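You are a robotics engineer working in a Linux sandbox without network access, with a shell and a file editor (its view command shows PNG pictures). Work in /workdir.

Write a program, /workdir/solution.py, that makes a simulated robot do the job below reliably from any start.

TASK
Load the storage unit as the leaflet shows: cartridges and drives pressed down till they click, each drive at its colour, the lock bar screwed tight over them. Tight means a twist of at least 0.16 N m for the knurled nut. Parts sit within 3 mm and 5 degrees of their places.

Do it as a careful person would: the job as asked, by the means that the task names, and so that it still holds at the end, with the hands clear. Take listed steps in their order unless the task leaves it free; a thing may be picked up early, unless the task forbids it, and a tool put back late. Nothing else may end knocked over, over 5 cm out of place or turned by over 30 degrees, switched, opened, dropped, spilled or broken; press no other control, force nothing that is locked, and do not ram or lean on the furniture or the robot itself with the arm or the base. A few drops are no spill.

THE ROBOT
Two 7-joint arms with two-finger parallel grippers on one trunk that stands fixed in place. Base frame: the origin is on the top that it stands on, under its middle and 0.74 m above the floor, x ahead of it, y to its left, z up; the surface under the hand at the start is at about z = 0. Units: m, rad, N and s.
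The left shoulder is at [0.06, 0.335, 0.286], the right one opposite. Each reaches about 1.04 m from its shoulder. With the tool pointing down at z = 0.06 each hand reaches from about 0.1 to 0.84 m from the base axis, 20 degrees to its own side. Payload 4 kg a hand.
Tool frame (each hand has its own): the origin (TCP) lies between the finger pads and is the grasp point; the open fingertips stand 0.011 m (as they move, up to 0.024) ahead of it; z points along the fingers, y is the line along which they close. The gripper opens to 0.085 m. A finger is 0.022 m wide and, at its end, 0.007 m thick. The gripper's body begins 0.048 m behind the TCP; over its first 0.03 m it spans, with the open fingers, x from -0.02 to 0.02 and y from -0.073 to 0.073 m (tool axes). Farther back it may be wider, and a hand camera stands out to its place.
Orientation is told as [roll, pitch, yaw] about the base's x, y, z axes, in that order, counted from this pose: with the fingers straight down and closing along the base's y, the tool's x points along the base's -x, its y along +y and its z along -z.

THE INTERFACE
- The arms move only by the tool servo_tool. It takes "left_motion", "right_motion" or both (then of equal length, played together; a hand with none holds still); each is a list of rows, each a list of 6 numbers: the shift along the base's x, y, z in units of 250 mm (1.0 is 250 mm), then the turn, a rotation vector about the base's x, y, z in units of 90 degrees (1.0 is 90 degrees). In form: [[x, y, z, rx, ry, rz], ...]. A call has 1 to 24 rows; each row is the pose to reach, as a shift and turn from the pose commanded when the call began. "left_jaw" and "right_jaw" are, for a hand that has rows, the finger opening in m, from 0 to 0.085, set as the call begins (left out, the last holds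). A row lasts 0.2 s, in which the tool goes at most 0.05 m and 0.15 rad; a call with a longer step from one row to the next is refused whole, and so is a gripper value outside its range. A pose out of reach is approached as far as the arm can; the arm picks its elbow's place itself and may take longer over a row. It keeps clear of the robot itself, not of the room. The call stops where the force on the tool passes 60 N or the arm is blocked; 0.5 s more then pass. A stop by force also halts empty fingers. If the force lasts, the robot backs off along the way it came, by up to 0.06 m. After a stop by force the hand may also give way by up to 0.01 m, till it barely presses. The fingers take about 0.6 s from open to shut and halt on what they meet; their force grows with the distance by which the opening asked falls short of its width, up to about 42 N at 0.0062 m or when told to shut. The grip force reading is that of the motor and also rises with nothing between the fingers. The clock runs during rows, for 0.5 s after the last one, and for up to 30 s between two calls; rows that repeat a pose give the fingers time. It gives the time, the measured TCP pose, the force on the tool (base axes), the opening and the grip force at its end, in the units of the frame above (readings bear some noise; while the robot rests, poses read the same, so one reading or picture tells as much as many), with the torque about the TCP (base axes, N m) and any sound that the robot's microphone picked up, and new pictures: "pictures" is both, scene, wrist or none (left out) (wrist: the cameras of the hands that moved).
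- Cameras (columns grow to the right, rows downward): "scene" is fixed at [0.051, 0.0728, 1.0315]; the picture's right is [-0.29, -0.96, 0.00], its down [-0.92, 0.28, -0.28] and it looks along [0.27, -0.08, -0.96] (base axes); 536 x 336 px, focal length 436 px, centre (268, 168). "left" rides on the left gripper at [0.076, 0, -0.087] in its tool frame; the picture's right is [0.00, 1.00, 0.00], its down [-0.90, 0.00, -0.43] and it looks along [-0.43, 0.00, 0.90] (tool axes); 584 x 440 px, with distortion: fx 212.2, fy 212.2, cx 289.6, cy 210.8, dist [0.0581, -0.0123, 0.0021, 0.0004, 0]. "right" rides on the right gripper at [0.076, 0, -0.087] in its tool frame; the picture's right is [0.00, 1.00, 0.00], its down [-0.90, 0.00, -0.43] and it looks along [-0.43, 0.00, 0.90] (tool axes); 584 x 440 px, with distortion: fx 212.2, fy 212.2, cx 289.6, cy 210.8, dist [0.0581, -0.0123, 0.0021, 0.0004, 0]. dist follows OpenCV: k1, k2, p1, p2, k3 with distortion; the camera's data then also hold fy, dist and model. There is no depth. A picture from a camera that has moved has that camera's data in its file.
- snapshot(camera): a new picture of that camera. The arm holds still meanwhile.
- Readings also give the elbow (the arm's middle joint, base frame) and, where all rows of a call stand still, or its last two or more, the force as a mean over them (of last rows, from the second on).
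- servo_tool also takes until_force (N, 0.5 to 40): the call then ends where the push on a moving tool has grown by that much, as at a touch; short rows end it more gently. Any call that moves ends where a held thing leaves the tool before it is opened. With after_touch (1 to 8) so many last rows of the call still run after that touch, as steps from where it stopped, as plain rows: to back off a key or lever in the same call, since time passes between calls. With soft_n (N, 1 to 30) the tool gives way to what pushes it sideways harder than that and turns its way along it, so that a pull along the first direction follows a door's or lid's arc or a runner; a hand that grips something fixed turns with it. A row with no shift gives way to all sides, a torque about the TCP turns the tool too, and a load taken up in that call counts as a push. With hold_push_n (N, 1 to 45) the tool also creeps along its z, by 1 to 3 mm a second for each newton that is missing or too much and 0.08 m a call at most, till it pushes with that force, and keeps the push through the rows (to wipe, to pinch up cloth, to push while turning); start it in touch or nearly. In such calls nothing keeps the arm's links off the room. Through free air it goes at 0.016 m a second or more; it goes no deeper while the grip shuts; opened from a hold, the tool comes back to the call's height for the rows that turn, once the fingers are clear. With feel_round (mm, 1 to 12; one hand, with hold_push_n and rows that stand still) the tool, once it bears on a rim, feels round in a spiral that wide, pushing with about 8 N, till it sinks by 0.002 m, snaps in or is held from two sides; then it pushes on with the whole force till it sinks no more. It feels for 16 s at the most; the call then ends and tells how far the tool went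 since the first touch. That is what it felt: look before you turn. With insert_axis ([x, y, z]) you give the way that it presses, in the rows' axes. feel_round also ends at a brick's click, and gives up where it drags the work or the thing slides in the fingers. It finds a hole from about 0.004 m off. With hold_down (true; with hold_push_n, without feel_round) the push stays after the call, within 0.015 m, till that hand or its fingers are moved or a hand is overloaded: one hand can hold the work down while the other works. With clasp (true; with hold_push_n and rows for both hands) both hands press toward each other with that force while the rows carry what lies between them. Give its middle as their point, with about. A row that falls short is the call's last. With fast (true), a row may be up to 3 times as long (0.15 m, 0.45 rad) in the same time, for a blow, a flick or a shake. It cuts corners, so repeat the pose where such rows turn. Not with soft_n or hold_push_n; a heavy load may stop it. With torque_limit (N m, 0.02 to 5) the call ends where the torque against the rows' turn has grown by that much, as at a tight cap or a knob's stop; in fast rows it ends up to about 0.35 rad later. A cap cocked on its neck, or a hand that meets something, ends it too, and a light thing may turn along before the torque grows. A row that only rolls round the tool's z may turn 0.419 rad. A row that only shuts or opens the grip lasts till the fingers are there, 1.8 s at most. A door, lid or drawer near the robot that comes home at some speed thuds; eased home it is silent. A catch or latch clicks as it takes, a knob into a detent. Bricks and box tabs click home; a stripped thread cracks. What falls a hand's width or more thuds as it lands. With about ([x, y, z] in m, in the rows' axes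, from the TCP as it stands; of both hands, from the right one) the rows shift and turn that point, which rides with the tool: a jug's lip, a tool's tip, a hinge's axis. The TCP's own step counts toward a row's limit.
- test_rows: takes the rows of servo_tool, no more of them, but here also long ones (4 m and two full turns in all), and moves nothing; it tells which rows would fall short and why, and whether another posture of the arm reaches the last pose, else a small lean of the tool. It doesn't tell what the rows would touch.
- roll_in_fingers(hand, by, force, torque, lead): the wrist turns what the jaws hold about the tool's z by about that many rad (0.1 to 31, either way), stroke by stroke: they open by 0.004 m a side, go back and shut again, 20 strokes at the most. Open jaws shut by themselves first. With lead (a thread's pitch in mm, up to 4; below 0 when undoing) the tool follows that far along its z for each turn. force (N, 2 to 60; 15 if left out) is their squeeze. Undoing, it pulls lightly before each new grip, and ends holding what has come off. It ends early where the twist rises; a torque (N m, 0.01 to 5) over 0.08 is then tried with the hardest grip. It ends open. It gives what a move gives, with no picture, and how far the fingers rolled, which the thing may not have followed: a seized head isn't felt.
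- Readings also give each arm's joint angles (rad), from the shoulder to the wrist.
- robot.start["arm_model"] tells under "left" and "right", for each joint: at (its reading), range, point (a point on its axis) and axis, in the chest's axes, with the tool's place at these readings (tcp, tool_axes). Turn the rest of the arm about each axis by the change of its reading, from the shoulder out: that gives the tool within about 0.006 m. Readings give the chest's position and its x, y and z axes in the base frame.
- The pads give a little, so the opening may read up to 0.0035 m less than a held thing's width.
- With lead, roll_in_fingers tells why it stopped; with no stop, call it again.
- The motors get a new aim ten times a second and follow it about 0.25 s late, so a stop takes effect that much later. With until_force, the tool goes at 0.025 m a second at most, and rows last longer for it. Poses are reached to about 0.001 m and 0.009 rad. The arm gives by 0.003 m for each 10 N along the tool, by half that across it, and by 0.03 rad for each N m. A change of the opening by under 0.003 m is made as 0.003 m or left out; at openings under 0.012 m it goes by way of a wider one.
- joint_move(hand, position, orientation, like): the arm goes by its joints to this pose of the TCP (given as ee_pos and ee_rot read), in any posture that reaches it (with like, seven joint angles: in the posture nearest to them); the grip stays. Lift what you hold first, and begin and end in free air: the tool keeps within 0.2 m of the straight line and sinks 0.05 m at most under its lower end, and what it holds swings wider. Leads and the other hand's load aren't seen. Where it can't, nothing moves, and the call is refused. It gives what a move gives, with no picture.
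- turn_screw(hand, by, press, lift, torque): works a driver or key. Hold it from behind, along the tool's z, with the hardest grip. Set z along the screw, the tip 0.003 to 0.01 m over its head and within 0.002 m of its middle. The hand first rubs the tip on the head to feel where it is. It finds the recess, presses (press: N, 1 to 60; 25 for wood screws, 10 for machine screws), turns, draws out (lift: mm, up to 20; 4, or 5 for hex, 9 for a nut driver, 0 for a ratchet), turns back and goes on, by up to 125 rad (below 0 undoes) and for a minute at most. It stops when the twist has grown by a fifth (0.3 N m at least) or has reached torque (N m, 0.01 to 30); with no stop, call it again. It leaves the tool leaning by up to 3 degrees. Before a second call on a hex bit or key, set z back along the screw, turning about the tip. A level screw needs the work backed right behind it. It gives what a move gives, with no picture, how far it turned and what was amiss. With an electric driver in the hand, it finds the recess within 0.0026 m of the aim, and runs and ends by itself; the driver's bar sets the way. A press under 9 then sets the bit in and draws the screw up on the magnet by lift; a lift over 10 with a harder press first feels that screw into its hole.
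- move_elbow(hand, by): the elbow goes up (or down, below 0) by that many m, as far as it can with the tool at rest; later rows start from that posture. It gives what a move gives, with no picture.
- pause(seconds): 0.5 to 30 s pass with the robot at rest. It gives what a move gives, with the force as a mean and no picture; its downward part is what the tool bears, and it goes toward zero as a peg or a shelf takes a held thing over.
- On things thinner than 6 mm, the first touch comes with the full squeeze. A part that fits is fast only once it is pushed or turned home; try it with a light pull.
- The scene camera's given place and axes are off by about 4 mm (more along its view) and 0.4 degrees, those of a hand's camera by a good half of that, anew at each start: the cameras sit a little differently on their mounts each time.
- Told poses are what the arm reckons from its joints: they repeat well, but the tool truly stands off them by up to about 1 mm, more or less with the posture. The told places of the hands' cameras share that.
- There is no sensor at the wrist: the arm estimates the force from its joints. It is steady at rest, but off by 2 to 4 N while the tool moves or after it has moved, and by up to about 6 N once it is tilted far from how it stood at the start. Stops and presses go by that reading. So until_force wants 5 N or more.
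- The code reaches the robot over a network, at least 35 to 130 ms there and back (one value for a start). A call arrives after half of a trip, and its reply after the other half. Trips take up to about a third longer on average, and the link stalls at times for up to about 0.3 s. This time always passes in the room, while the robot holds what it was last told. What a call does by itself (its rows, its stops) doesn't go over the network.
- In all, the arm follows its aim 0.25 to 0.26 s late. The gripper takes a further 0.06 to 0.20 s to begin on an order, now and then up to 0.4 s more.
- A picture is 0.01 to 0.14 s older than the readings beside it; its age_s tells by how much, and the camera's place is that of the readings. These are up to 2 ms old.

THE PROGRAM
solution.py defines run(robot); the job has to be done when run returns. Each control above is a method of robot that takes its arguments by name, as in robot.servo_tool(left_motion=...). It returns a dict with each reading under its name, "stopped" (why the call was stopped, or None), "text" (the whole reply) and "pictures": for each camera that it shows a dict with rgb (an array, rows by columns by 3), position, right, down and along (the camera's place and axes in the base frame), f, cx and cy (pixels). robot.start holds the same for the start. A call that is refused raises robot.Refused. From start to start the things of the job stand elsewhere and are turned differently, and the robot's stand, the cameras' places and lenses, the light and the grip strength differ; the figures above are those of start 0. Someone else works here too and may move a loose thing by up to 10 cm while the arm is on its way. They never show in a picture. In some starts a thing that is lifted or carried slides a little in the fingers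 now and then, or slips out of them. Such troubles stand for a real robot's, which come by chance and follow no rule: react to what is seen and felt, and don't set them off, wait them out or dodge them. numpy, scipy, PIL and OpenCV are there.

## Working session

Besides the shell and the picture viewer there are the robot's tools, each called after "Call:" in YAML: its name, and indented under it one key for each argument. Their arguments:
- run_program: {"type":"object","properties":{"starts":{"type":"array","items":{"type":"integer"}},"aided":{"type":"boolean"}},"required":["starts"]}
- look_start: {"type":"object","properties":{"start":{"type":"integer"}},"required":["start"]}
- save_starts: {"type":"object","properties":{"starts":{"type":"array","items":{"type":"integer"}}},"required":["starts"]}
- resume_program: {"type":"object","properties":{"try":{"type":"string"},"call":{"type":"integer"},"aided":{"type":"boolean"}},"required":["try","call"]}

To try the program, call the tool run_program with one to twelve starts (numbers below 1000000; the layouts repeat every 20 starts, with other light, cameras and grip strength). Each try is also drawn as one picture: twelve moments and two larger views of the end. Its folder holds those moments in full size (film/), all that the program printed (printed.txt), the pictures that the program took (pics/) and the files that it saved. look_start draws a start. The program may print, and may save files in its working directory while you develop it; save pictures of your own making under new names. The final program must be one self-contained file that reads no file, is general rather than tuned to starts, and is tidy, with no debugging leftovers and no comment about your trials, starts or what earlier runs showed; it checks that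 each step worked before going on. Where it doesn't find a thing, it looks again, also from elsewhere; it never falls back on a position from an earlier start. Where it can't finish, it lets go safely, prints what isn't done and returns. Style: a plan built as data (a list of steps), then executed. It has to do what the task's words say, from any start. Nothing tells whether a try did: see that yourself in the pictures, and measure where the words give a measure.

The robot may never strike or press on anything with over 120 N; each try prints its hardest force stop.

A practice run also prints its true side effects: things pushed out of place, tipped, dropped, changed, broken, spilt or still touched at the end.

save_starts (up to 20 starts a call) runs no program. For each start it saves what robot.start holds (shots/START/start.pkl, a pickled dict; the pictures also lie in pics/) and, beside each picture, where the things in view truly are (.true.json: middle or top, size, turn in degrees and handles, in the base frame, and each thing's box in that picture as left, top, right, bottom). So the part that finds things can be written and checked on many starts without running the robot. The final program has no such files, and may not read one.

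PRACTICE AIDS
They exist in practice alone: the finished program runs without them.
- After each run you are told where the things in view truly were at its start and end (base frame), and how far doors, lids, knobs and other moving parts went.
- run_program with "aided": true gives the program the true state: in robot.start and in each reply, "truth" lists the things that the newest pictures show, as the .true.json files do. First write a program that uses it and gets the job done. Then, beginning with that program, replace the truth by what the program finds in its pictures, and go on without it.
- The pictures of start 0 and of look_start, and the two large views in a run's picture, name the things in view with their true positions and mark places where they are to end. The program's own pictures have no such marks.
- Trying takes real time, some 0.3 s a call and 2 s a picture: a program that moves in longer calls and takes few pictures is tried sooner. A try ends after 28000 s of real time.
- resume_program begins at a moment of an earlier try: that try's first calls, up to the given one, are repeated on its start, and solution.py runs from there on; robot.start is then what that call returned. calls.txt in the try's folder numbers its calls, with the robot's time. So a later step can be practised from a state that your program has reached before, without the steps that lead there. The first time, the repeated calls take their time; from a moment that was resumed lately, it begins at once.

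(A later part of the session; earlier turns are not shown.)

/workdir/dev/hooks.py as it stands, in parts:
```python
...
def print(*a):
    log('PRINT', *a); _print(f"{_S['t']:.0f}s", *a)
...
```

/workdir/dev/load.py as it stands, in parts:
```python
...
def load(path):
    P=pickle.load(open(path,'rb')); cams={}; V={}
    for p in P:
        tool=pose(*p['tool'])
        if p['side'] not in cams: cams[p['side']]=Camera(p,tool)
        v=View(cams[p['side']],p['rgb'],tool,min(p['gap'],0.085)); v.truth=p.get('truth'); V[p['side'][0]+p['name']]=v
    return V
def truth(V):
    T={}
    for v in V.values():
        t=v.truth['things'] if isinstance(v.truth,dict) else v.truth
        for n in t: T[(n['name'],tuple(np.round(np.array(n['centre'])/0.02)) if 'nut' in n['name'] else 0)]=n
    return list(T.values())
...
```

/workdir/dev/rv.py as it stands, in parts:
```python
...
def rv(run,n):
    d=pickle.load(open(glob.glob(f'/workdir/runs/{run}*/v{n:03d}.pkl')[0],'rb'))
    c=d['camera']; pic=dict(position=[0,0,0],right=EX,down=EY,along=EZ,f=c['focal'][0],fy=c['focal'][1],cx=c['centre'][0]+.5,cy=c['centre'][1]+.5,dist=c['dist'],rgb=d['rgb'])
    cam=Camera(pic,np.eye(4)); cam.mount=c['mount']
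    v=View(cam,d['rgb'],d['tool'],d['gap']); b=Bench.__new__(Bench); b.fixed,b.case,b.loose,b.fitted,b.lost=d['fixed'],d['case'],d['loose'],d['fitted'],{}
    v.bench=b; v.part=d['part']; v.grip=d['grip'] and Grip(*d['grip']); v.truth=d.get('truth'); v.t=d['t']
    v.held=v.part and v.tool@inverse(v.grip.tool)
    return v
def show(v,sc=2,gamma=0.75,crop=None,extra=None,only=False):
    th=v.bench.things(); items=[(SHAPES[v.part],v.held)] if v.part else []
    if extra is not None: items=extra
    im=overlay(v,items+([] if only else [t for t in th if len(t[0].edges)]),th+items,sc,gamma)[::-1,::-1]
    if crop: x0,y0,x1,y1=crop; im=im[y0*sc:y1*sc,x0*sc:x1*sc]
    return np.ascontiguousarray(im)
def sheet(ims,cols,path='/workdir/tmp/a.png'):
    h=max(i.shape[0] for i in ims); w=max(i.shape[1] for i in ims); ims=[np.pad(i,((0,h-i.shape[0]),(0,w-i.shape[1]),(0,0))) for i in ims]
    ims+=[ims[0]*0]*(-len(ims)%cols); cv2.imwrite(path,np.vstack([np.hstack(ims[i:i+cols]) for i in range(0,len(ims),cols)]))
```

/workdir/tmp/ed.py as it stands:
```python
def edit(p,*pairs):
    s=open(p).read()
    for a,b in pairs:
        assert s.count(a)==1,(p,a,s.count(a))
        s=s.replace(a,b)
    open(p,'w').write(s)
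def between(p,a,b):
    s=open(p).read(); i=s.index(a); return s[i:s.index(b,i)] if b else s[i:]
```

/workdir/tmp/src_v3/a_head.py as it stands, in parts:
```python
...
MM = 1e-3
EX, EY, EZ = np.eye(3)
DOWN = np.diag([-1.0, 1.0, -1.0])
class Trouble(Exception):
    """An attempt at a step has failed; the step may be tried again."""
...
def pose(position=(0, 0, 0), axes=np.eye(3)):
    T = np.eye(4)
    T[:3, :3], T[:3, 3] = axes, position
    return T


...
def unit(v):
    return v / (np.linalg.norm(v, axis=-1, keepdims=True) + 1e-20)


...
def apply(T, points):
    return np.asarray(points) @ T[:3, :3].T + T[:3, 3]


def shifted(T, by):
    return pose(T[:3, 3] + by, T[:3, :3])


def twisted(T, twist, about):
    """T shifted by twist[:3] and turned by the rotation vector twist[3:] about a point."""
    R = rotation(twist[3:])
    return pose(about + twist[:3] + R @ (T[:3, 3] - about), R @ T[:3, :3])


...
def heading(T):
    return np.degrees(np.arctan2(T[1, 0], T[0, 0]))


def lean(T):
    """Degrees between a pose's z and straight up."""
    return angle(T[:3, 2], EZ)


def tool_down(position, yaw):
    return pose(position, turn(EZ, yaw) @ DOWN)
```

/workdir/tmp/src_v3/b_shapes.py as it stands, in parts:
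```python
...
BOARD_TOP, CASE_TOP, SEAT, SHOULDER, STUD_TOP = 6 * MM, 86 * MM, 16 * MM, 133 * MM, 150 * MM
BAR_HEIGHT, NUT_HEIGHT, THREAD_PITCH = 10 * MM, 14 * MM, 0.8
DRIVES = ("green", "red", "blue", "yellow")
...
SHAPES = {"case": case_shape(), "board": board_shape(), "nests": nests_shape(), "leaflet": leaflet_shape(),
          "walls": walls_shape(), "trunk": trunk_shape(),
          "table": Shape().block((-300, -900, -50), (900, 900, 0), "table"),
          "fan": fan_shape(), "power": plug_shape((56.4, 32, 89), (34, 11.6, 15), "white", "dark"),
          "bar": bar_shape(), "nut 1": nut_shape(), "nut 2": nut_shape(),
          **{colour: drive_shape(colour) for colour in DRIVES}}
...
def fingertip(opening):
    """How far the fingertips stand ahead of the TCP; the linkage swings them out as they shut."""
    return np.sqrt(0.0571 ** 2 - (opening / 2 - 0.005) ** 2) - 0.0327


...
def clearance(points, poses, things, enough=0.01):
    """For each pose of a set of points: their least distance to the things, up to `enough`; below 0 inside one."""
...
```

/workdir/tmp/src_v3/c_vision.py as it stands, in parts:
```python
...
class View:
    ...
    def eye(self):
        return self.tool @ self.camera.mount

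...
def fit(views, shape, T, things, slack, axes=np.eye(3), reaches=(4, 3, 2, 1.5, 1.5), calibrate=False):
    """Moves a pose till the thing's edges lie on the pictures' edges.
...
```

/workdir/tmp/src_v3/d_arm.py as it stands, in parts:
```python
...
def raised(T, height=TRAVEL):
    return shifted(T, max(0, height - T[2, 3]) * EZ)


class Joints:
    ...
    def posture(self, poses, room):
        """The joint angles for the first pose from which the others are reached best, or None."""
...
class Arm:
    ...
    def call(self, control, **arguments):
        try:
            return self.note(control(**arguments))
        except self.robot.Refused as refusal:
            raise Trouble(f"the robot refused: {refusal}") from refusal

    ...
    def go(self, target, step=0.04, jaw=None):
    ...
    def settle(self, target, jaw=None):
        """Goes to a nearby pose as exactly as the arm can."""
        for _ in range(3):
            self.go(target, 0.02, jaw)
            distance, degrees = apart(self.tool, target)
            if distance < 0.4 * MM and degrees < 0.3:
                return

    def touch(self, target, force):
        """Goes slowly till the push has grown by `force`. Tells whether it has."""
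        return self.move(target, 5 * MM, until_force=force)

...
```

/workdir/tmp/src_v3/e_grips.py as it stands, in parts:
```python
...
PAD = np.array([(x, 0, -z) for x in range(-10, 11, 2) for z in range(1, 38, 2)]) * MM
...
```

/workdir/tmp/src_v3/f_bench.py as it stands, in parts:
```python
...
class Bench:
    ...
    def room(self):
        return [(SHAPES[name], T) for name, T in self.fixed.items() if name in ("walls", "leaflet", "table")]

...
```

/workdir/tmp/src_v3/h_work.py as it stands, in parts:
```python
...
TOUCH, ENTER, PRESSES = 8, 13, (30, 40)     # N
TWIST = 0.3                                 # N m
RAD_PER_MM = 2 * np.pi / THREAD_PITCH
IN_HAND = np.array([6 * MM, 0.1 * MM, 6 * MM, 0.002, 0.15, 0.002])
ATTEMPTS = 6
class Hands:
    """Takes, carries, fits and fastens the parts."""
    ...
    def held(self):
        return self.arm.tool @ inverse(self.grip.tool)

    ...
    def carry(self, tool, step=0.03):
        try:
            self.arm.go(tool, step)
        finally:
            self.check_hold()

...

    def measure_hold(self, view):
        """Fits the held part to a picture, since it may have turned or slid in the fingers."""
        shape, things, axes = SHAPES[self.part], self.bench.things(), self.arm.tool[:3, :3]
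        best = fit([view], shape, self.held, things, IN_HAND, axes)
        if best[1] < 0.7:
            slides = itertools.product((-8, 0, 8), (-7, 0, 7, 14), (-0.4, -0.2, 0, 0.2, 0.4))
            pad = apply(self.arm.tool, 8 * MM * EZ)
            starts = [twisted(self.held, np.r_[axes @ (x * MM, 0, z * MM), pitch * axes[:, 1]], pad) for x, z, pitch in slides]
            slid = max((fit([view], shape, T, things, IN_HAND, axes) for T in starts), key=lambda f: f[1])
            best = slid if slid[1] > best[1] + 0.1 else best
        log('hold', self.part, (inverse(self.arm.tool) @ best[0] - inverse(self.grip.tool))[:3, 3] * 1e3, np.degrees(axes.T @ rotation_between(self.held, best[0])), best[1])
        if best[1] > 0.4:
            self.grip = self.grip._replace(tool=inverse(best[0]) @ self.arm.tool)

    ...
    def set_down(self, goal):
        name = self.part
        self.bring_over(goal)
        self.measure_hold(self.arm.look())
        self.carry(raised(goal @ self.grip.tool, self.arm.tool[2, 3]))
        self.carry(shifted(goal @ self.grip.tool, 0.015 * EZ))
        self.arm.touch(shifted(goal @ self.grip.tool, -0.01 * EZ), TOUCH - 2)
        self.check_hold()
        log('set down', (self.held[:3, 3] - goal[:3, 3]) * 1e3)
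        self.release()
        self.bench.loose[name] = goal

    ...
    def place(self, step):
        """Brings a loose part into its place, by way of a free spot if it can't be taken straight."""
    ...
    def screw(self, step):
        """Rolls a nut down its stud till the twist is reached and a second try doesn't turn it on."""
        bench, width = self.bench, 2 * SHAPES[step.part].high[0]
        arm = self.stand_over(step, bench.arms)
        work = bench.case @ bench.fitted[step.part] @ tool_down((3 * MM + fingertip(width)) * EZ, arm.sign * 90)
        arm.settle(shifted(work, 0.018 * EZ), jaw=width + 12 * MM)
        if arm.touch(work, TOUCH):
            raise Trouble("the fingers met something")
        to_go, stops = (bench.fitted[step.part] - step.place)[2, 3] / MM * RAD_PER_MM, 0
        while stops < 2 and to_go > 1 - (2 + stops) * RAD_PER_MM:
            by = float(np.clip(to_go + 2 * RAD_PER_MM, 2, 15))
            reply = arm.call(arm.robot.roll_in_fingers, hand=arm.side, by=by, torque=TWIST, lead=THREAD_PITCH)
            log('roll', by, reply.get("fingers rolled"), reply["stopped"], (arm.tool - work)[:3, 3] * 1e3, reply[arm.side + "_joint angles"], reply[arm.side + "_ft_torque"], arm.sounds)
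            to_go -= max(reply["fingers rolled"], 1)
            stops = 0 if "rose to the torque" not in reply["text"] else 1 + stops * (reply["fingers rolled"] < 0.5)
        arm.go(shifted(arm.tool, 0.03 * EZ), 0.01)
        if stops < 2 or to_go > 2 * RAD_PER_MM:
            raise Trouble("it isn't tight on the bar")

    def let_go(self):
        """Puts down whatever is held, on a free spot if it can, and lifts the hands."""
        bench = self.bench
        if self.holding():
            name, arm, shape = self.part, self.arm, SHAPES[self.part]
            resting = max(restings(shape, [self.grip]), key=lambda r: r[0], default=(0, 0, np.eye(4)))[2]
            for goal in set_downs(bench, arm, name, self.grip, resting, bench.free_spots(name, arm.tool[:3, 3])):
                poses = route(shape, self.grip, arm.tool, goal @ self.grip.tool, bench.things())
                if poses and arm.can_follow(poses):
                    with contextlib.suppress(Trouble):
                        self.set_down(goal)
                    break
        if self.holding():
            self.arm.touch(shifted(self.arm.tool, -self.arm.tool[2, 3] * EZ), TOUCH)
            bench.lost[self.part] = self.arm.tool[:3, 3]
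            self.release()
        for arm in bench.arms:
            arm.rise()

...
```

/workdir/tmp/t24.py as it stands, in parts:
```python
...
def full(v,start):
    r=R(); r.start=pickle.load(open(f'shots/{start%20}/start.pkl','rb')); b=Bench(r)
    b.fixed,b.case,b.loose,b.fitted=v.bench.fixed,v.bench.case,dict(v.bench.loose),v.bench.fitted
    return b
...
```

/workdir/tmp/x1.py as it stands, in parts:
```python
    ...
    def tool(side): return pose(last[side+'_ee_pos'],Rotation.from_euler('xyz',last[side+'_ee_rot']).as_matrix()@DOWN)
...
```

View /workdir/runs/013_start60/film.png

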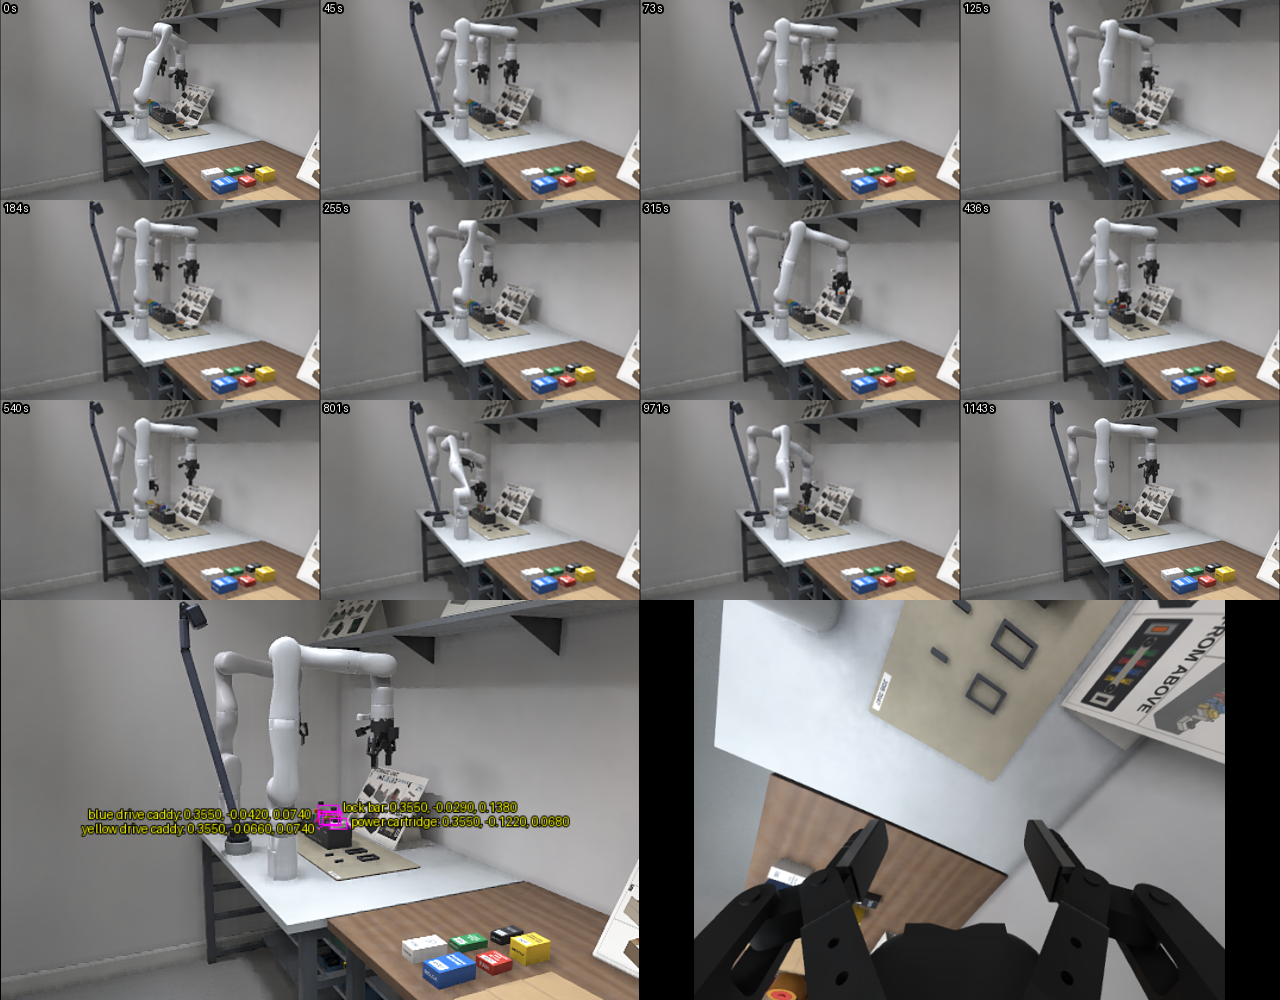

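```bash
cd /workdir && grep -h -A0 "lowered" runs/01[0-3]*/log.txt | awk '{gsub(/[\[\]]/,""); if ($7>140 && $7<160) print $7}' | sort -n | tr '\n' ' '; echo; awk '{t=$1+0} t>=670 && t<=715' runs/013_start68/log.txt | cut -c1-200; ls runs/013_start65 | grep -v pkl; grep -n "" runs/013_start65/calls.txt | sed -n 185,205p | cut -c1-250
```

```text
144.6 145.9 146.0 146.2 146.5 146.6 146.6 146.7 146.9 146.9 146.9 146.9 147.0 147.1 147.1 147.1 147.1 147.2 147.2 147.2 147.3 147.3 147.3 147.4 147.4 147.4 147.4 147.5 147.5 147.5 147.5 147.5 147.6 147.6 147.6 147.7 147.7 147.8 147.9 148.0 148.0 148.1 148.1 148.1 148.2 148.2 148.2 148.3 148.4 148.4 148.5 148.6 148.7 148.9 149.5 149.9 150.9 
671s c357 p59 pressed 13 -1.2 [ ]
677s c360 p59 move nut 1 right direct [13 0] 1.7 0.038 [0.000 0.000 27.0] lift 0.206
681s c363 p61 refresh nut 1 2 [-0.332 -0.692 0.000] 0.000 0.918 0.974 True
687s c367 p61 reach False [-0.021 -0.249 0.406]
688s c368 p61 gap 23.8 23.6
693s c372 p62 hold nut 1 [-0.207 -0.008 0.024] [-0.001 0.942 0.000] 0.681
693s c372 p62 case [-0.021 0.149 -0.154] 0.472 0.165 0.804
693s c372 p62 aim 20.0 1.2
699s c377 p63 hold nut 1 [-0.046 -0.031 0.096] [-0.003 0.028 0.000] 0.652
699s c377 p63 case [-0.019 -0.147 0.020] 0.492 0.116 0.819
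699s c377 p63 aim 0.236 0.301
706s c382 p63 lowered [0.024 60.5 144.6] 
713s c388 p64 case [0.067 -0.167 -0.044] 0.447 0.199 0.746
calls.txt
film
film.png
log.txt
pics
printed.txt
solution.py
185:185 390.1 s servo_tool
186:186 390.8 s servo_tool
187:187 391.6 s servo_tool
188:188 394.3 s servo_tool
189:189 395.3 s servo_tool
190:190 396.1 s servo_tool
191:191 397.1 s servo_tool
192:192 398.1 s servo_tool
193:193 399.5 s servo_tool
194:194 401.0 s servo_tool
195:195 412.2 s joint_move
196:196 412.2 s test_rows
197:197 413.2 s servo_tool
198:198 414.0 s servo_tool
199:199 415.0 s servo_tool
200:200 420.2 s joint_move
201:201 420.3 s test_rows
202:202 421.5 s servo_tool
203:203 422.2 s servo_tool
204:204 423.2 s servo_tool
205:205 427.9 s joint_move
```

```bash
cd /workdir && grep -h -E "STOP|SHORT|TEST|refused|PRINT|HEARD|felt" runs/013*/log.txt | sed -E 's/^[0-9]+s c[0-9]+ p[0-9]+ //' | cut -c1-170 | sed -E 's/[0-9]+/N/g' | sort | uniq -c | sort -rn | head -40; grep -h "set down" runs/01[23]*/log.txt | awk '{gsub(/[\[\]]/,""); print $8}' | sort -n | tr '\n' ' '
```

```text
     12 PRINT Done: every part is in its place, latched and screwed tight.
      8 STOP stopped in row N (right hand): the held thing left the tool; the commanded pose is now the measured one
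      5 HEARD thud
      3 PRINT power: it slipped out of the fingers
      3 PRINT fan: it slipped out of the fingers
      2 STOP stopped in row N (left hand): the held thing left the tool; the commanded pose is now the measured one
      2 PRINT nut N: it slipped out of the fingers
      1 PRINT yellow: it slipped out of the fingers
      1 PRINT red: it slipped out of the fingers
      1 PRINT power: the right hand was stopped on its way
      1 PRINT nut N: it isn't tight on the bar
-2.0 -0.865 -0.579 -0.416 -0.400 -0.351 -0.213 -0.178 -0.168 -0.101 -0.098 -0.080 -0.042 0.005 0.014 0.029 0.097 0.107 0.118 0.165 0.168 0.194 0.201 0.277 0.309 0.349 0.360 0.389 0.433 0.458 0.508 0.509 0.520 0.537 0.564 0.622 0.657 0.663 0.725 0.738 0.795 0.822 0.861 1.0 1.1 1.1 1.2 1.3 1.3 1.4 1.7 1.7 1.7 1.9 2.5 10.9 
```

```bash
cd /workdir && cat > tmp/t26.py <<'E'
__name__='x'
exec(open('tmp/t24.py').read())
for n in (32,33,34):
    v=rv('013_start65',n); b=full(v,65); J=b.arms[0].joints
    d=lambda T: np.linalg.norm(apply(T,J.wrist)-J.shoulder)
    print(n,v.t,v.tool[:3,3],180-lean(v.tool),heading(v.tool@pose(axes=DOWN)),d(v.tool),[d(shifted(v.tool,-k*0.01*EZ)) for k in (2,4,6)],J.span, J.posture([v.tool,shifted(v.tool,-0.04*EZ)],b.room()))
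print(J.low,J.high)
E
python3 tmp/t26.py; sed -n 172,186p runs/013_start65/calls.txt
```

```text
32 370.0 [ 0.424 -0.453  0.079] 29.908596118423162 89.89707805602616 0.37491291043529806 [np.float64(0.3721444830769549), np.float64(0.3704366911608003), np.float64(0.3698042293318321)] [np.float64(0.25891967528271187), np.float64(0.7256852625006934)] [ 0.332  0.609  0.341  2.132  0.661  0.552 -2.208]
33 384.5 [ 0.41  -0.469  0.116] 59.932728789469024 30.19487580339438 0.29463332544909143 [np.float64(0.29627156519124664), np.float64(0.2992405123250393), np.float64(0.30350111711859135)] [np.float64(0.25891967528271187), np.float64(0.7256852625006934)] [-1.899  1.229 -1.12   2.339 -0.172  0.124 -1.269]
34 391.6 [ 0.388 -0.469  0.121] 61.70780126181175 29.965692685342063 0.2878709770116936 [np.float64(0.2898146223615993), np.float64(0.29311317142620147), np.float64(0.2977215934265688)] [np.float64(0.25891967528271187), np.float64(0.7256852625006934)] [-1.983  1.241 -1.113  2.36  -0.2    0.179 -1.19 ]
[-3.054 -2.199 -3.054  0.035 -3.054 -2.042 -3.054] [3.054 2.199 3.054 2.531 3.054 2.042 3.054]
172 373.9 s servo_tool
173 376.2 s servo_tool
174 377.4 s servo_tool
175 378.4 s servo_tool
176 379.4 s servo_tool
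177 383.8 s servo_tool
178 384.5 s servo_tool
179 385.3 s servo_tool
180 386.3 s servo_tool
181 387.1 s servo_tool
182 387.2 s test_rows
183 388.4 s servo_tool
184 389.3 s servo_tool
185 390.1 s servo_tool
186 390.8 s servo_tool
```

```bash
cd /workdir && cat > solution.py <<'E'
def run(robot):
    print(robot.start['text'])
    print(robot.test_rows(right_motion=[[0,0,-0.1,0,0,0]]))
    r=robot.servo_tool(right_motion=[[0,0,-0.04,0,0,0]],pictures='both'); print(r['text'])
E
```

```text
(no output)
```

Call:
resume_program:
  try: "013_start65"
  call: 180

```text
start 65: the program ran to its end; ended at 387 s after 2 calls; force stops 0; side effects: store power is still touched; picture: runs/014_start65/film.png
truly, at the start (base frame, m): lock bar middle [0.23, -0.3, 0.02], turned -90.0 degrees; green drive caddy middle [0.305, 0.136, 0.064], turned -90.0 degrees; red drive caddy middle [0.305, 0.24, 0.064], turned -90.0 degrees; blue drive caddy middle [0.305, 0.084, 0.064], turned -90.0 degrees; yellow drive caddy middle [0.305, 0.188, 0.064], turned -90.0 degrees; fan cartridge middle [0.398, -0.183, 0.019], turned -78.0 degrees; power cartridge middle [0.411, -0.326, 0.022], turned 78.0 degrees; knurled nut middle [0.135, 0.093, 0.009], turned 116.0 degrees; knurled nut middle [0.182, -0.142, 0.013], turned 178.0 degrees; storage unit leaflet middle [0.58, -0.08, 0.133], turned -90.0 degrees; storage case middle [0.305, -0.08, 0.078], turned -90.0 degrees; beige job board middle [0.305, -0.08, 0.008], turned -90.0 degrees
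truly, at the end (base frame, m): lock bar middle [0.23, -0.3, 0.02], turned -90.0 degrees; green drive caddy middle [0.305, 0.136, 0.064], turned -90.0 degrees; red drive caddy middle [0.305, 0.24, 0.064], turned -90.0 degrees; blue drive caddy middle [0.305, 0.084, 0.064], turned -90.0 degrees; yellow drive caddy middle [0.305, 0.188, 0.064], turned -90.0 degrees; fan cartridge middle [0.398, -0.183, 0.019], turned -30.0 degrees; power cartridge middle [0.423, -0.459, 0.058], turned -150.0 degrees; knurled nut middle [0.135, 0.093, 0.009], turned 116.0 degrees; knurled nut middle [0.182, -0.142, 0.013], turned 178.0 degrees; storage case middle [0.305, -0.08, 0.078], turned -90.0 degrees; beige job board middle [0.305, -0.08, 0.008], turned -90.0 degrees; storage unit leaflet middle [0.58, -0.08, 0.133], turned -90.0 degrees
t: 386.3
left_ee_pos: [0.3804, 0.4001, 0.3605]
left_ee_rot: [0.0, 0.002, 1.049]
left_wrist_force: [1.9, -1.1, 0.7]
left_ft_torque: [0.41, 0.01, -0.16]
left_finger_gap: 0.0853
left_grip_force: 0.0
left_joint angles: [-0.056, 0.033, 0.173, 1.653, -0.007, 1.456, 2.321]
left_elbow: [0.0749, 0.3359, 0.706]
right_ee_pos: [0.4077, -0.4678, 0.0875]
right_ee_rot: [0.004, -1.089, 0.529]
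right_wrist_force: [0.1, 1.6, 17.6]
right_ft_torque: [-0.01, -0.29, -0.33]
right_finger_gap: 0.0559
right_grip_force: 33.4
right_joint angles: [-1.897, 1.339, -1.038, 2.314, -0.311, 0.126, -1.007]
right_elbow: [-0.079, -0.714, 0.3882]
right joints allow a turn about the tool's z of: [3.142, -5.76]
chest position: [-0.0002, 0.0, 0.2858]
chest axes: [[1.0, 0.0, 0.0002], [0.0, 1.0, -0.0003], [-0.0002, 0.0003, 1.0]]
{'stopped': None, 'text': 'every row is in reach', 'every row is in reach': '', 'pictures': {}}
t: 387.1
left_ee_pos: [0.3803, 0.4002, 0.3605]
left_ee_rot: [0.0, 0.002, 1.049]
left_wrist_force: [2.0, -1.1, 0.7]
left_ft_torque: [0.41, 0.01, -0.16]
left_finger_gap: 0.0853
left_grip_force: 0.1
left_joint angles: [-0.056, 0.033, 0.173, 1.653, -0.007, 1.456, 2.321]
left_elbow: [0.0749, 0.3359, 0.706]
right_ee_pos: [0.4075, -0.4676, 0.0827]
right_ee_rot: [-0.005, -1.103, 0.536]
right_wrist_force: [-1.5, 0.3, 31.5]
right_ft_torque: [-0.02, -0.63, -0.51]
right_finger_gap: 0.0559
right_grip_force: 33.8
right_joint angles: [-1.906, 1.37, -1.031, 2.311, -0.298, 0.122, -0.99]
right_elbow: [-0.0829, -0.716, 0.3751]
right joints allow a turn about the tool's z of: [3.142, -5.76]
chest position: [-0.0002, 0.0, 0.2858]
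chest axes: [[1.0, 0.0, 0.0004], [0.0, 1.0, -0.0005], [-0.0004, 0.0005, 1.0]]
```

```bash
cd /workdir && cat > tmp/x.py <<'E'
exec(open('dev/rv.py').read())
vs=[rv('013_start65',n) for n in (33,34)]
for v in vs:
    t=[t for t in (v.truth['things'] if isinstance(v.truth,dict) else v.truth) if 'power' in t['name']][0]
    print(t['centre'],t['tilt'],apply(v.held,SHAPES['power'].middle))
sheet([show(v,2,only=True,crop=(100,0,484,440)) for v in vs],2)
E
python3 tmp/x.py
```

```text
[0.425, -0.461, 0.108] 1 [ 0.424 -0.461  0.108]
[0.401, -0.462, 0.086] 1 [ 0.404 -0.46   0.113]
```

View /workdir/tmp/a.png

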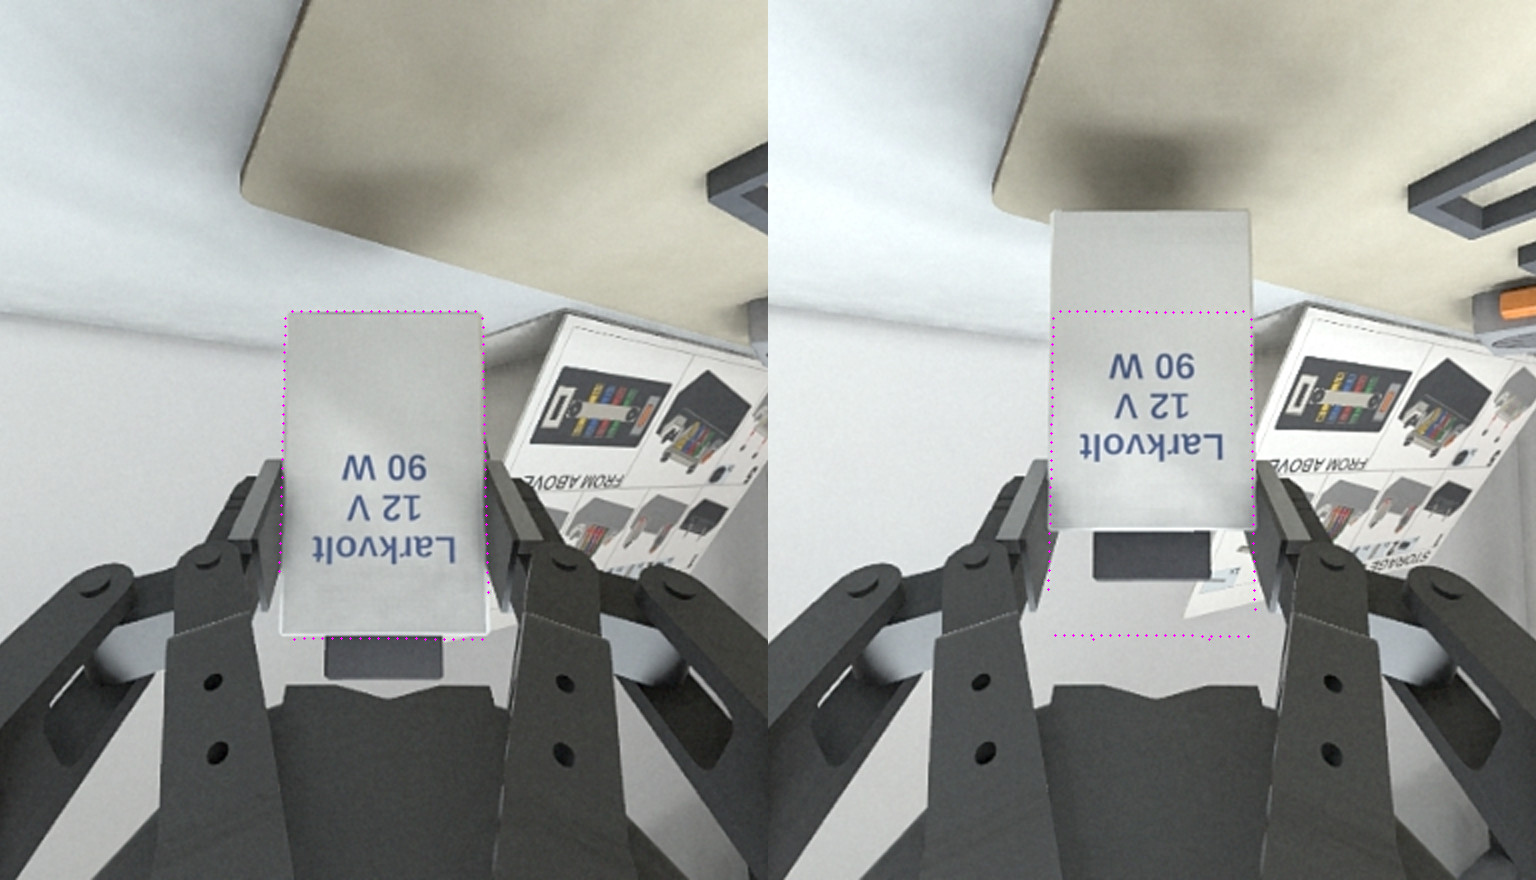

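```bash
cd /workdir && python3 - <<'E'
exec(open('/workdir/tmp/ed.py').read())
edit('src/h_work.py',
("""        if best[1] < 0.7:
            slides = itertools.product((-8, 0, 8), (-7, 0, 7, 14), (-0.4, -0.2, 0, 0.2, 0.4))
            pad = apply(self.arm.tool, 8 * MM * EZ)
            starts = [twisted(self.held, np.r_[axes @ (x * MM, 0, z * MM), pitch * axes[:, 1]], pad) for x, z, pitch in slides]
            slid = max((fit([view], shape, T, things, IN_HAND, axes) for T in starts), key=lambda f: f[1])
            best = slid if slid[1] > best[1] + 0.1 else best
""","""        if best[1] < 0.8:
            slid = max((fit([view], shape, T, things, IN_HAND, axes) for T in self.slides()), key=lambda f: f[1])
            best = slid if slid[1] > best[1] + 0.1 else best
"""),
("""    def measure_hold(self, view):""","""    def slides(self):
        \"\"\"Poses to which the held part may have slid or turned between the pads.\"\"\"
        closing = self.arm.tool[:3, 1]
        aside = unit(np.cross(closing, EZ))
        down = np.cross(closing, aside)
        pads = apply(self.arm.tool, PAD + fingertip(self.grip.width) * EZ)
        yield self.held
        for a, b, pitch in itertools.product((-8, 0, 8), range(-7, 43, 7), (-0.4, -0.2, 0, 0.2, 0.4)):
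            T = twisted(self.held, np.r_[(a * aside + b * down) * MM, pitch * closing], apply(self.arm.tool, 8 * MM * EZ))
            if clearance(pads, np.eye(4), [(SHAPES[self.part], T)])[0] < 0:
                yield T

    def measure_hold(self, view):"""),
("""        self.carry(shifted(goal @ self.grip.tool, 0.015 * EZ))
        self.arm.touch""","""        self.carry(raised(goal @ self.grip.tool, min(self.arm.tool[2, 3], (goal @ self.grip.tool)[2, 3] + 0.04)))
        self.arm.touch"""))
E
cat > tmp/t20c.py <<'E'
exec(open('/workdir/dev/rv.py').read())
class A: pass
R={}
for run in sorted(os.path.basename(p) for p in glob.glob('runs/01[23]_*')):
    for n in range(16,len(glob.glob(f'runs/{run}/v*.pkl'))+1):
        d=pickle.load(open(f'runs/{run}/v{n:03d}.pkl','rb'))
        if not d['part'] or not d['truth']: continue
        v=rv(run,n); sh=SHAPES[v.part]
        ts=[t for t in (v.truth['things'] if isinstance(v.truth,dict) else v.truth) if v.part.split()[0] in t['name']]
        if not ts: continue
        t=min(ts,key=lambda t:np.linalg.norm(t['centre']-v.held[:3,3]))
        h=Hands(v.bench); h.arm=A(); h.arm.tool=v.tool; h.part=v.part; h.grip=v.grip; L=[]
        log=lambda *a: L.append(a)
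        t0=time.time(); h.measure_hold(v); e=(apply(h.held,sh.middle)-t['centre'])*1e3; sup=L[-1][-1]
        R.setdefault('drive' if v.part in DRIVES else v.part[:3],[]).append([*e,sup,time.time()-t0])
        if np.abs(e).max()>2.8: print(run,n,v.part,e,'sup',round(sup,2),'tilt',t['tilt'],round(lean(h.held)),'tool',round(180-lean(v.tool)),flush=True)
for k,E in R.items(): E=np.array(E); print(k,len(E),E.mean(0),E.std(0),np.percentile(E[:,3],[1,10,50]))
E
time python3 tmp/t20c.py
```

```text
012_start50 54 bar [ 0.494 -1.34   2.911] sup 0.88 tilt 0 1 tool 45
012_start51 41 fan [0.262 2.898 1.749] sup 0.91 tilt 0 1 tool 60
013_start60 18 power [-1.005 -3.253 -1.175] sup 0.96 tilt 0 4 tool 45
013_start66 57 fan [0.052 3.408 1.756] sup 0.86 tilt 1 1 tool 60
pow 70 [-0.081 -0.448 -0.862  0.857  0.542] [0.459 0.817 0.74  0.056 1.028] [0.709 0.788 0.861]
fan 86 [ 0.031 -0.166 -0.407  0.854  0.489] [0.515 0.898 0.962 0.05  1.022] [0.737 0.782 0.866]
drive 188 [ 0.105 -0.005 -0.667  0.954  0.26 ] [0.535 0.682 0.495 0.038 0.945] [0.837 0.911 0.964]
bar 53 [-0.036 -1.035  0.761  0.929  0.047] [0.552 1.053 0.974 0.048 0.173] [0.828 0.861 0.937]
nut 103 [ 0.116 -0.071  0.008  0.808  0.488] [0.428 0.764 0.76  0.071 0.518] [0.652 0.728 0.803]
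real	3m12.392s
user	3m9.651s
sys	0m1.127s
```

```bash
cd /workdir && python3 - <<'E'
exec(open('/workdir/tmp/ed.py').read())
s=open('src/h_work.py').read()
a=s.index('        work = bench.case @ bench.fitted[step.part] @ tool_down((3 * MM'); b=s.index('    def let_go(self):')
s=s[:a]+'''        work = bench.case @ step.place @ tool_down((5 * MM + fingertip(width)) * EZ, arm.sign * 90)
        arm.settle(shifted(work, 0.02 * EZ), jaw=width + 12 * MM)
        if arm.touch(work, TOUCH):
            raise Trouble("the fingers met something")
        least, most = bench.fitted[step.part][2, 3] - 2.5 * MM, STUD_TOP + 1 * MM
        risen, stops = step.place[2, 3], 0
        while stops < 2 and risen < most:
            arm.settle(raised(arm.tool, work[2, 3]))
            reply = arm.call(arm.robot.roll_in_fingers, hand=arm.side, by=15, torque=TWIST, lead=THREAD_PITCH)
            log('roll', reply.get("fingers rolled"), reply["stopped"], (arm.tool - work)[:3, 3] * 1e3, reply[arm.side + "_joint angles"], reply[arm.side + "_ft_torque"], arm.sounds)
            risen += max(reply["fingers rolled"], 1) / RAD_PER_MM * MM
            stops = 0 if "rose to the torque" not in reply["text"] else 1 + stops * (reply["fingers rolled"] < 0.5)
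        arm.go(shifted(arm.tool, 0.03 * EZ), 0.01)
        if stops < 2 or risen < least:
            raise Trouble("it isn't tight on the bar")

'''+s[b:]
s=s.replace('''        least, most = bench.fitted[step.part][2, 3] - 2.5 * MM, STUD_TOP + 1 * MM
        risen, stops = step.place[2, 3], 0
        while stops < 2 and risen < most:
''','''        sunk, stops = 0, 0
        while stops < 2 and sunk < STUD_TOP - step.place[2, 3] + 1 * MM:
''').replace('risen += max(reply["fingers rolled"], 1) / RAD_PER_MM * MM','sunk += max(reply["fingers rolled"], 1) / (2 * np.pi) * THREAD_PITCH * MM').replace('if stops < 2 or risen < least:','if stops < 2 or sunk < (bench.fitted[step.part] - step.place)[2, 3] - 2.5 * MM:').replace('RAD_PER_MM = 2 * np.pi / THREAD_PITCH\n','')
open('src/h_work.py','w').write(s)
E
for f in runs/01[0-3]_*/log.txt; do awk -v f=$f '/ move /{m=1} m && / search /{print f, $0} /PRINT .*(slipped|stopped|agree|met|close)/{print f,$0}' $f; done | cut -c6-150
```

```text
010_start23/log.txt 792s c357 p61 search nut 2 [[0.303 0.387 0.013] 0.000]
011_start25/log.txt 539s c260 p44 PRINT blue: the right hand was stopped on its way
011_start25/log.txt 597s c285 p50 search blue None
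011_start25/log.txt 630s c297 p53 search blue None
011_start25/log.txt 660s c309 p56 search blue None
011_start25/log.txt 697s c322 p59 search blue None
011_start25/log.txt 727s c334 p62 search blue None
011_start25/log.txt 783s c347 p65 search blue None
011_start25/log.txt 833s c360 p68 search blue None
011_start25/log.txt 863s c369 p70 search blue None
011_start25/log.txt 916s c382 p73 search blue None
011_start25/log.txt 975s c407 p79 search blue None
011_start25/log.txt 1009s c419 p82 search blue [[0.300 0.057 0.066] 31.0]
011_start25/log.txt 1039s c431 p84 PRINT blue: the right hand was stopped on its way
011_start28/log.txt 639s c371 p62 PRINT nut 1: it slipped out of the fingers
011_start28/log.txt 639s c372 p62 PRINT nut 1: the right hand was stopped on its way
011_start28/log.txt 692s c396 p68 search nut 1 [[0.172 -0.047 0.013] 0.000]
011_start32/log.txt 643s c343 p56 PRINT bar: the left hand was stopped on its way
011_start32/log.txt 643s c344 p56 PRINT bar: the left hand was stopped on its way
011_start32/log.txt 644s c345 p56 PRINT bar: the left hand was stopped on its way
011_start32/log.txt 645s c346 p56 PRINT bar: the left hand was stopped on its way
011_start32/log.txt 646s c347 p56 PRINT bar: the left hand was stopped on its way
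012_start42/log.txt 308s c149 p28 PRINT fan: it slipped out of the fingers
012_start42/log.txt 374s c173 p34 search fan [[0.456 -0.412 0.019] 90.0]
012_start42/log.txt 496s c239 p45 PRINT green: the left hand was stopped on its way
012_start42/log.txt 559s c269 p51 search green None
012_start42/log.txt 600s c282 p54 search green None
012_start42/log.txt 635s c294 p57 search green None
012_start42/log.txt 674s c307 p60 search green None
012_start42/log.txt 710s c319 p63 search green None
012_start42/log.txt 748s c332 p66 search green None
012_start42/log.txt 770s c340 p68 search green None
012_start42/log.txt 825s c353 p71 search green None
012_start42/log.txt 877s c366 p74 search green None
012_start42/log.txt 938s c391 p80 search green None
012_start42/log.txt 977s c404 p83 search green None
012_start42/log.txt 1011s c416 p86 search green None
012_start42/log.txt 1052s c429 p89 search green None
012_start42/log.txt 1088s c441 p92 search green None
012_start42/log.txt 1127s c454 p95 search green None
012_start42/log.txt 1149s c462 p97 search green None
012_start42/log.txt 1205s c475 p100 search green None
012_start42/log.txt 1257s c488 p103 search green None
012_start42/log.txt 1320s c513 p109 search green None
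012_start42/log.txt 1360s c526 p112 search green None
012_start42/log.txt 1395s c538 p115 search green None
012_start42/log.txt 1435s c551 p118 search green None
012_start42/log.txt 1472s c563 p121 search green None
012_start42/log.txt 1510s c576 p124 search green None
012_start42/log.txt 1531s c584 p126 search green None
012_start42/log.txt 1586s c597 p129 search green None
012_start42/log.txt 1639s c610 p132 search green None
012_start42/log.txt 1702s c635 p138 search green None
012_start42/log.txt 1742s c648 p141 search green None
012_start42/log.txt 1776s c660 p144 search green None
012_start42/log.txt 1815s c673 p147 search green None
012_start42/log.txt 1850s c685 p150 search green None
012_start42/log.txt 1889s c698 p153 search green None
012_start42/log.txt 1909s c706 p155 search green None
012_start42/log.txt 1964s c719 p158 search green None
012_start42/log.txt 2016s c732 p161 search green None
012_start42/log.txt 2078s c757 p167 search green None
012_start42/log.txt 2118s c770 p170 search green None
012_start42/log.txt 2153s c782 p173 search green None
012_start42/log.txt 2193s c795 p176 search green None
012_start42/log.txt 2230s c807 p179 search green None
012_start42/log.txt 2268s c820 p182 search green None
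012_start42/log.txt 2292s c828 p184 search green None
012_start42/log.txt 2348s c841 p187 search green None
012_start42/log.txt 2401s c854 p190 search green None
012_start46/log.txt 441s c198 p36 search nut 2 [[0.139 0.079 0.007] 0.000]
012_start46/log.txt 942s c405 p67 search nut 2 [[0.138 0.078 0.011] 29.8]
012_start51/log.txt 334s c145 p28 PRINT fan: it slipped out of the fingers
012_start51/log.txt 374s c165 p33 search fan [[0.491 -0.393 0.031] 90.0]
012_start51/log.txt 374s c165 p33 search fan [[0.496 -0.381 0.031] 90.0]
012_start51/log.txt 396s c170 p35 search fan [[0.483 -0.403 0.033] 92.5]
012_start52/log.txt 517s c284 p48 search nut 2 None
012_start52/log.txt 896s c392 p63 search nut 2 [[0.140 0.273 0.010] 35.1]
012_start52/log.txt 916s c397 p65 search nut 2 [[0.139 0.273 0.013] 0.000]
012_start52/log.txt 932s c408 p67 PRINT nut 2: it slipped out of the fingers
012_start52/log.txt 972s c428 p72 search nut 2 [[0.137 0.273 0.007] 0.000]
012_start52/log.txt 1025s c448 p77 search nut 2 [[0.138 0.273 0.007] 0.000]
012_start52/log.txt 1077s c468 p82 search nut 2 [[0.138 0.273 0.009] 35.3]
012_start52/log.txt 1128s c488 p87 search nut 2 [[0.138 0.273 0.007] 0.000]
012_start52/log.txt 1178s c508 p92 search nut 2 [[0.138 0.273 0.009] 34.5]
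012_start52/log.txt 1199s c513 p94 search nut 2 [[0.137 0.274 0.007] 0.000]
012_start57/log.txt 211s c71 p17 search fan [[0.393 -0.261 0.058] 0.000]
012_start57/log.txt 449s c222 p42 search yellow [[0.357 0.188 0.064] 0.000]
012_start58/log.txt 904s c410 p68 search nut 2 [[0.270 0.307 0.013] 0.000]
012_start59/log.txt 272s c122 p25 search fan [[0.455 -0.106 0.019] 90.0]
012_start59/log.txt 520s c264 p47 PRINT blue: the left hand was stopped on its way
013_start63/log.txt 851s c359 p58 search nut 2 [[0.280 0.382 0.013] 0.000]
013_start65/log.txt 229s c69 p17 search power [[0.425 -0.353 0.022] 90.0]
013_start65/log.txt 280s c97 p22 PRINT power: it slipped out of the fingers
013_start65/log.txt 321s c117 p27 search power [[0.434 -0.313 0.022] 90.0]
013_start65/log.txt 387s c153 p33 PRINT power: the right hand was stopped on its way
013_start66/log.txt 382s c146 p28 PRINT fan: it slipped out of the fingers
013_start66/log.txt 448s c170 p34 search fan [[0.411 -0.509 0.019] 90.0]
013_start66/log.txt 522s c203 p39 PRINT fan: it slipped out of the fingers
013_start66/log.txt 561s c223 p44 search fan None
013_start66/log.txt 605s c235 p47 search fan None
013_start66/log.txt 625s c239 p48 search fan None
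013_start66/log.txt 661s c251 p51 search fan [[0.480 -0.467 0.035] 95.5]
013_start66/log.txt 1293s c540 p94 search nut 2 [[0.086 0.137 0.007] 0.000]
013_start71/log.txt 320s c126 p25 PRINT fan: it slipped out of the fingers
013_start71/log.txt 386s c150 p31 search fan [[0.426 -0.461 0.019] 90.0]
013_start71/log.txt 1026s c427 p71 search nut 2 [[0.212 0.087 0.013] 0.000]
013_start72/log.txt 251s c75 p17 PRINT power: it slipped out of the fingers
013_start72/log.txt 324s c101 p23 search power [[0.340 -0.308 0.022] 90.0]
013_start72/log.txt 383s c130 p28 PRINT power: it slipped out of the fingers
013_start72/log.txt 436s c152 p33 search power [[0.366 -0.359 0.058] 0.000]
013_start72/log.txt 671s c286 p53 PRINT red: it slipped out of the fingers
013_start72/log.txt 729s c310 p59 search red [[0.295 0.400 0.018] 96.1]
013_start72/log.txt 1319s c545 p93 PRINT nut 2: it slipped out of the fingers
013_start72/log.txt 1364s c565 p98 search nut 2 [[0.445 0.353 0.018] 90.0]
013_start74/log.txt 446s c206 p36 search red None
013_start74/log.txt 483s c218 p39 search red [[0.356 0.240 0.064] 0.000]
013_start75/log.txt 527s c269 p45 PRINT yellow: it slipped out of the fingers
013_start75/log.txt 579s c293 p51 search yellow [[0.352 0.009 0.064] 32.8]
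013_start75/log.txt 963s c415 p68 PRINT nut 2: it slipped out of the fingers
013_start75/log.txt 1001s c435 p73 search nut 2 [[0.239 -0.273 0.013] 0.000]
```

```bash
cd /workdir && awk '{t=$1+0} t>=425 && t<=500' runs/013_start74/log.txt | cut -c1-200; awk '{t=$1+0} t>=505 && t<=760' runs/013_start66/log.txt | cut -c1-200; cat > tmp/x.py <<'E'
exec(open('dev/rv.py').read())
vs=[rv('013_start74',n) for n in (35,36)]+[rv('013_start66',n) for n in (43,44)]
for v in vs[2:]:
    print([t for t in (v.truth['things'] if isinstance(v.truth,dict) else v.truth) if 'fan' in t['name']])
sheet([cv2.resize(show(v,2),None,fx=0.7,fy=0.7,interpolation=cv2.INTER_AREA) for v in vs],2)
E
python3 tmp/x.py
```

```text
446s c206 p36 search red None
483s c218 p39 search red [[0.356 0.240 0.064] 0.000]
483s c218 p39 refresh blue 3 [0.000 0.164 -0.000] 0.000 0.836 0.808 True
483s c218 p39 refresh yellow 2 [0.412 0.660 -9.0] 0.000 0.889 0.816 True
483s c218 p39 refresh red 3 [0.001 0.010 0.000] 0.000 0.824 0.804 True
496s c220 p39 move red left direct [0 0] 2.3 0.085 [0.000 0.000 90.7] lift 0.276
499s c223 p41 refresh blue 1 [-0.820 -0.560 8.5] 1.7 0.747 0.800 False
499s c223 p41 refresh yellow 2 [-1.2 0.239 0.001] 0.000 0.860 0.818 True
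499s c223 p41 refresh red 2 [-0.932 0.323 -0.000] 0.000 0.898 0.937 True
507s c192 p37 move fan right direct [1 0] 2.2 0.076 [0.000 0.000 91.1] lift 0.277
510s c195 p39 refresh fan 2 [-0.996 -0.149 0.001] 0.000 0.817 0.857 True
516s c199 p39 reach False [-0.441 -0.409 0.063]
517s c200 p39 gap 61.9 62.0
522s c203 p39 STOP stopped in row 5 (right hand): the held thing left the tool; the commanded pose is now the measured one
522s c203 p39 HEARD thud
522s c203 p39 PRINT fan: it slipped out of the fingers
544s c215 p42 case [-0.022 0.030 0.149] -0.144 -0.056 0.936
544s c215 p42 in place fan [0.003 0.215 -0.038] 0.390 0.240
561s c223 p44 search fan None
605s c235 p47 search fan None
625s c239 p48 search fan None
661s c251 p51 search fan [[0.480 -0.467 0.035] 95.5]
685s c253 p51 move fan right [via [0.425 -0.457 0.037] 90.0] [2 -90] 2.2 0.040 [-8.3 0.000 50.0] lift 0.080
688s c256 p53 refresh fan 2 [-0.296 -0.348 -0.190] 95.7 0.800 0.805 False
695s c260 p53 reach False [0.147 0.898 0.062]
696s c261 p53 gap 25.8 26.0
701s c265 p54 hold fan [0.082 0.233 -2.1] [0.044 -0.281 0.089] 0.779
704s c268 p54 set down [-0.583 -1.0 2.5]
714s c272 p54 move fan right [via [0.425 -0.509 0.006] 0.000] [2 -60] 2.1 0.040 [-5.1 0.000 57.9] lift 0.114
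718s c275 p56 refresh fan 2 [0.004 -0.270 0.002] 90.0 0.903 0.833 True
723s c277 p56 reach False [-0.079 0.336 0.157]
724s c278 p56 gap 26.9 26.0
731s c282 p57 hold fan [-0.279 -0.084 -4.1] [-0.015 0.408 -0.049] 0.857
734s c285 p57 set down [0.000 0.939 1.7]
745s c289 p57 move fan right direct [1 0] 2.2 0.076 [0.000 0.000 91.1] lift 0.277
749s c292 p59 refresh fan 2 [-0.289 -2.5 0.002] 0.000 0.924 0.885 True
755s c296 p59 reach False [0.451 -0.333 0.363]
756s c297 p59 gap 61.9 62.0
[{'name': 'fan cartridge', 'centre': [0.48, -0.467, 0.035], 'size': [0.026, 0.062, 0.104], 'yaw': 53.0, 'tilt': 96, 'foot_top_z': [-0.002, 0.072]}]
[{'name': 'fan cartridge', 'centre': [0.48, -0.467, 0.035], 'size': [0.026, 0.062, 0.104], 'yaw': 53.0, 'tilt': 96, 'foot_top_z': [-0.002, 0.072]}]
```

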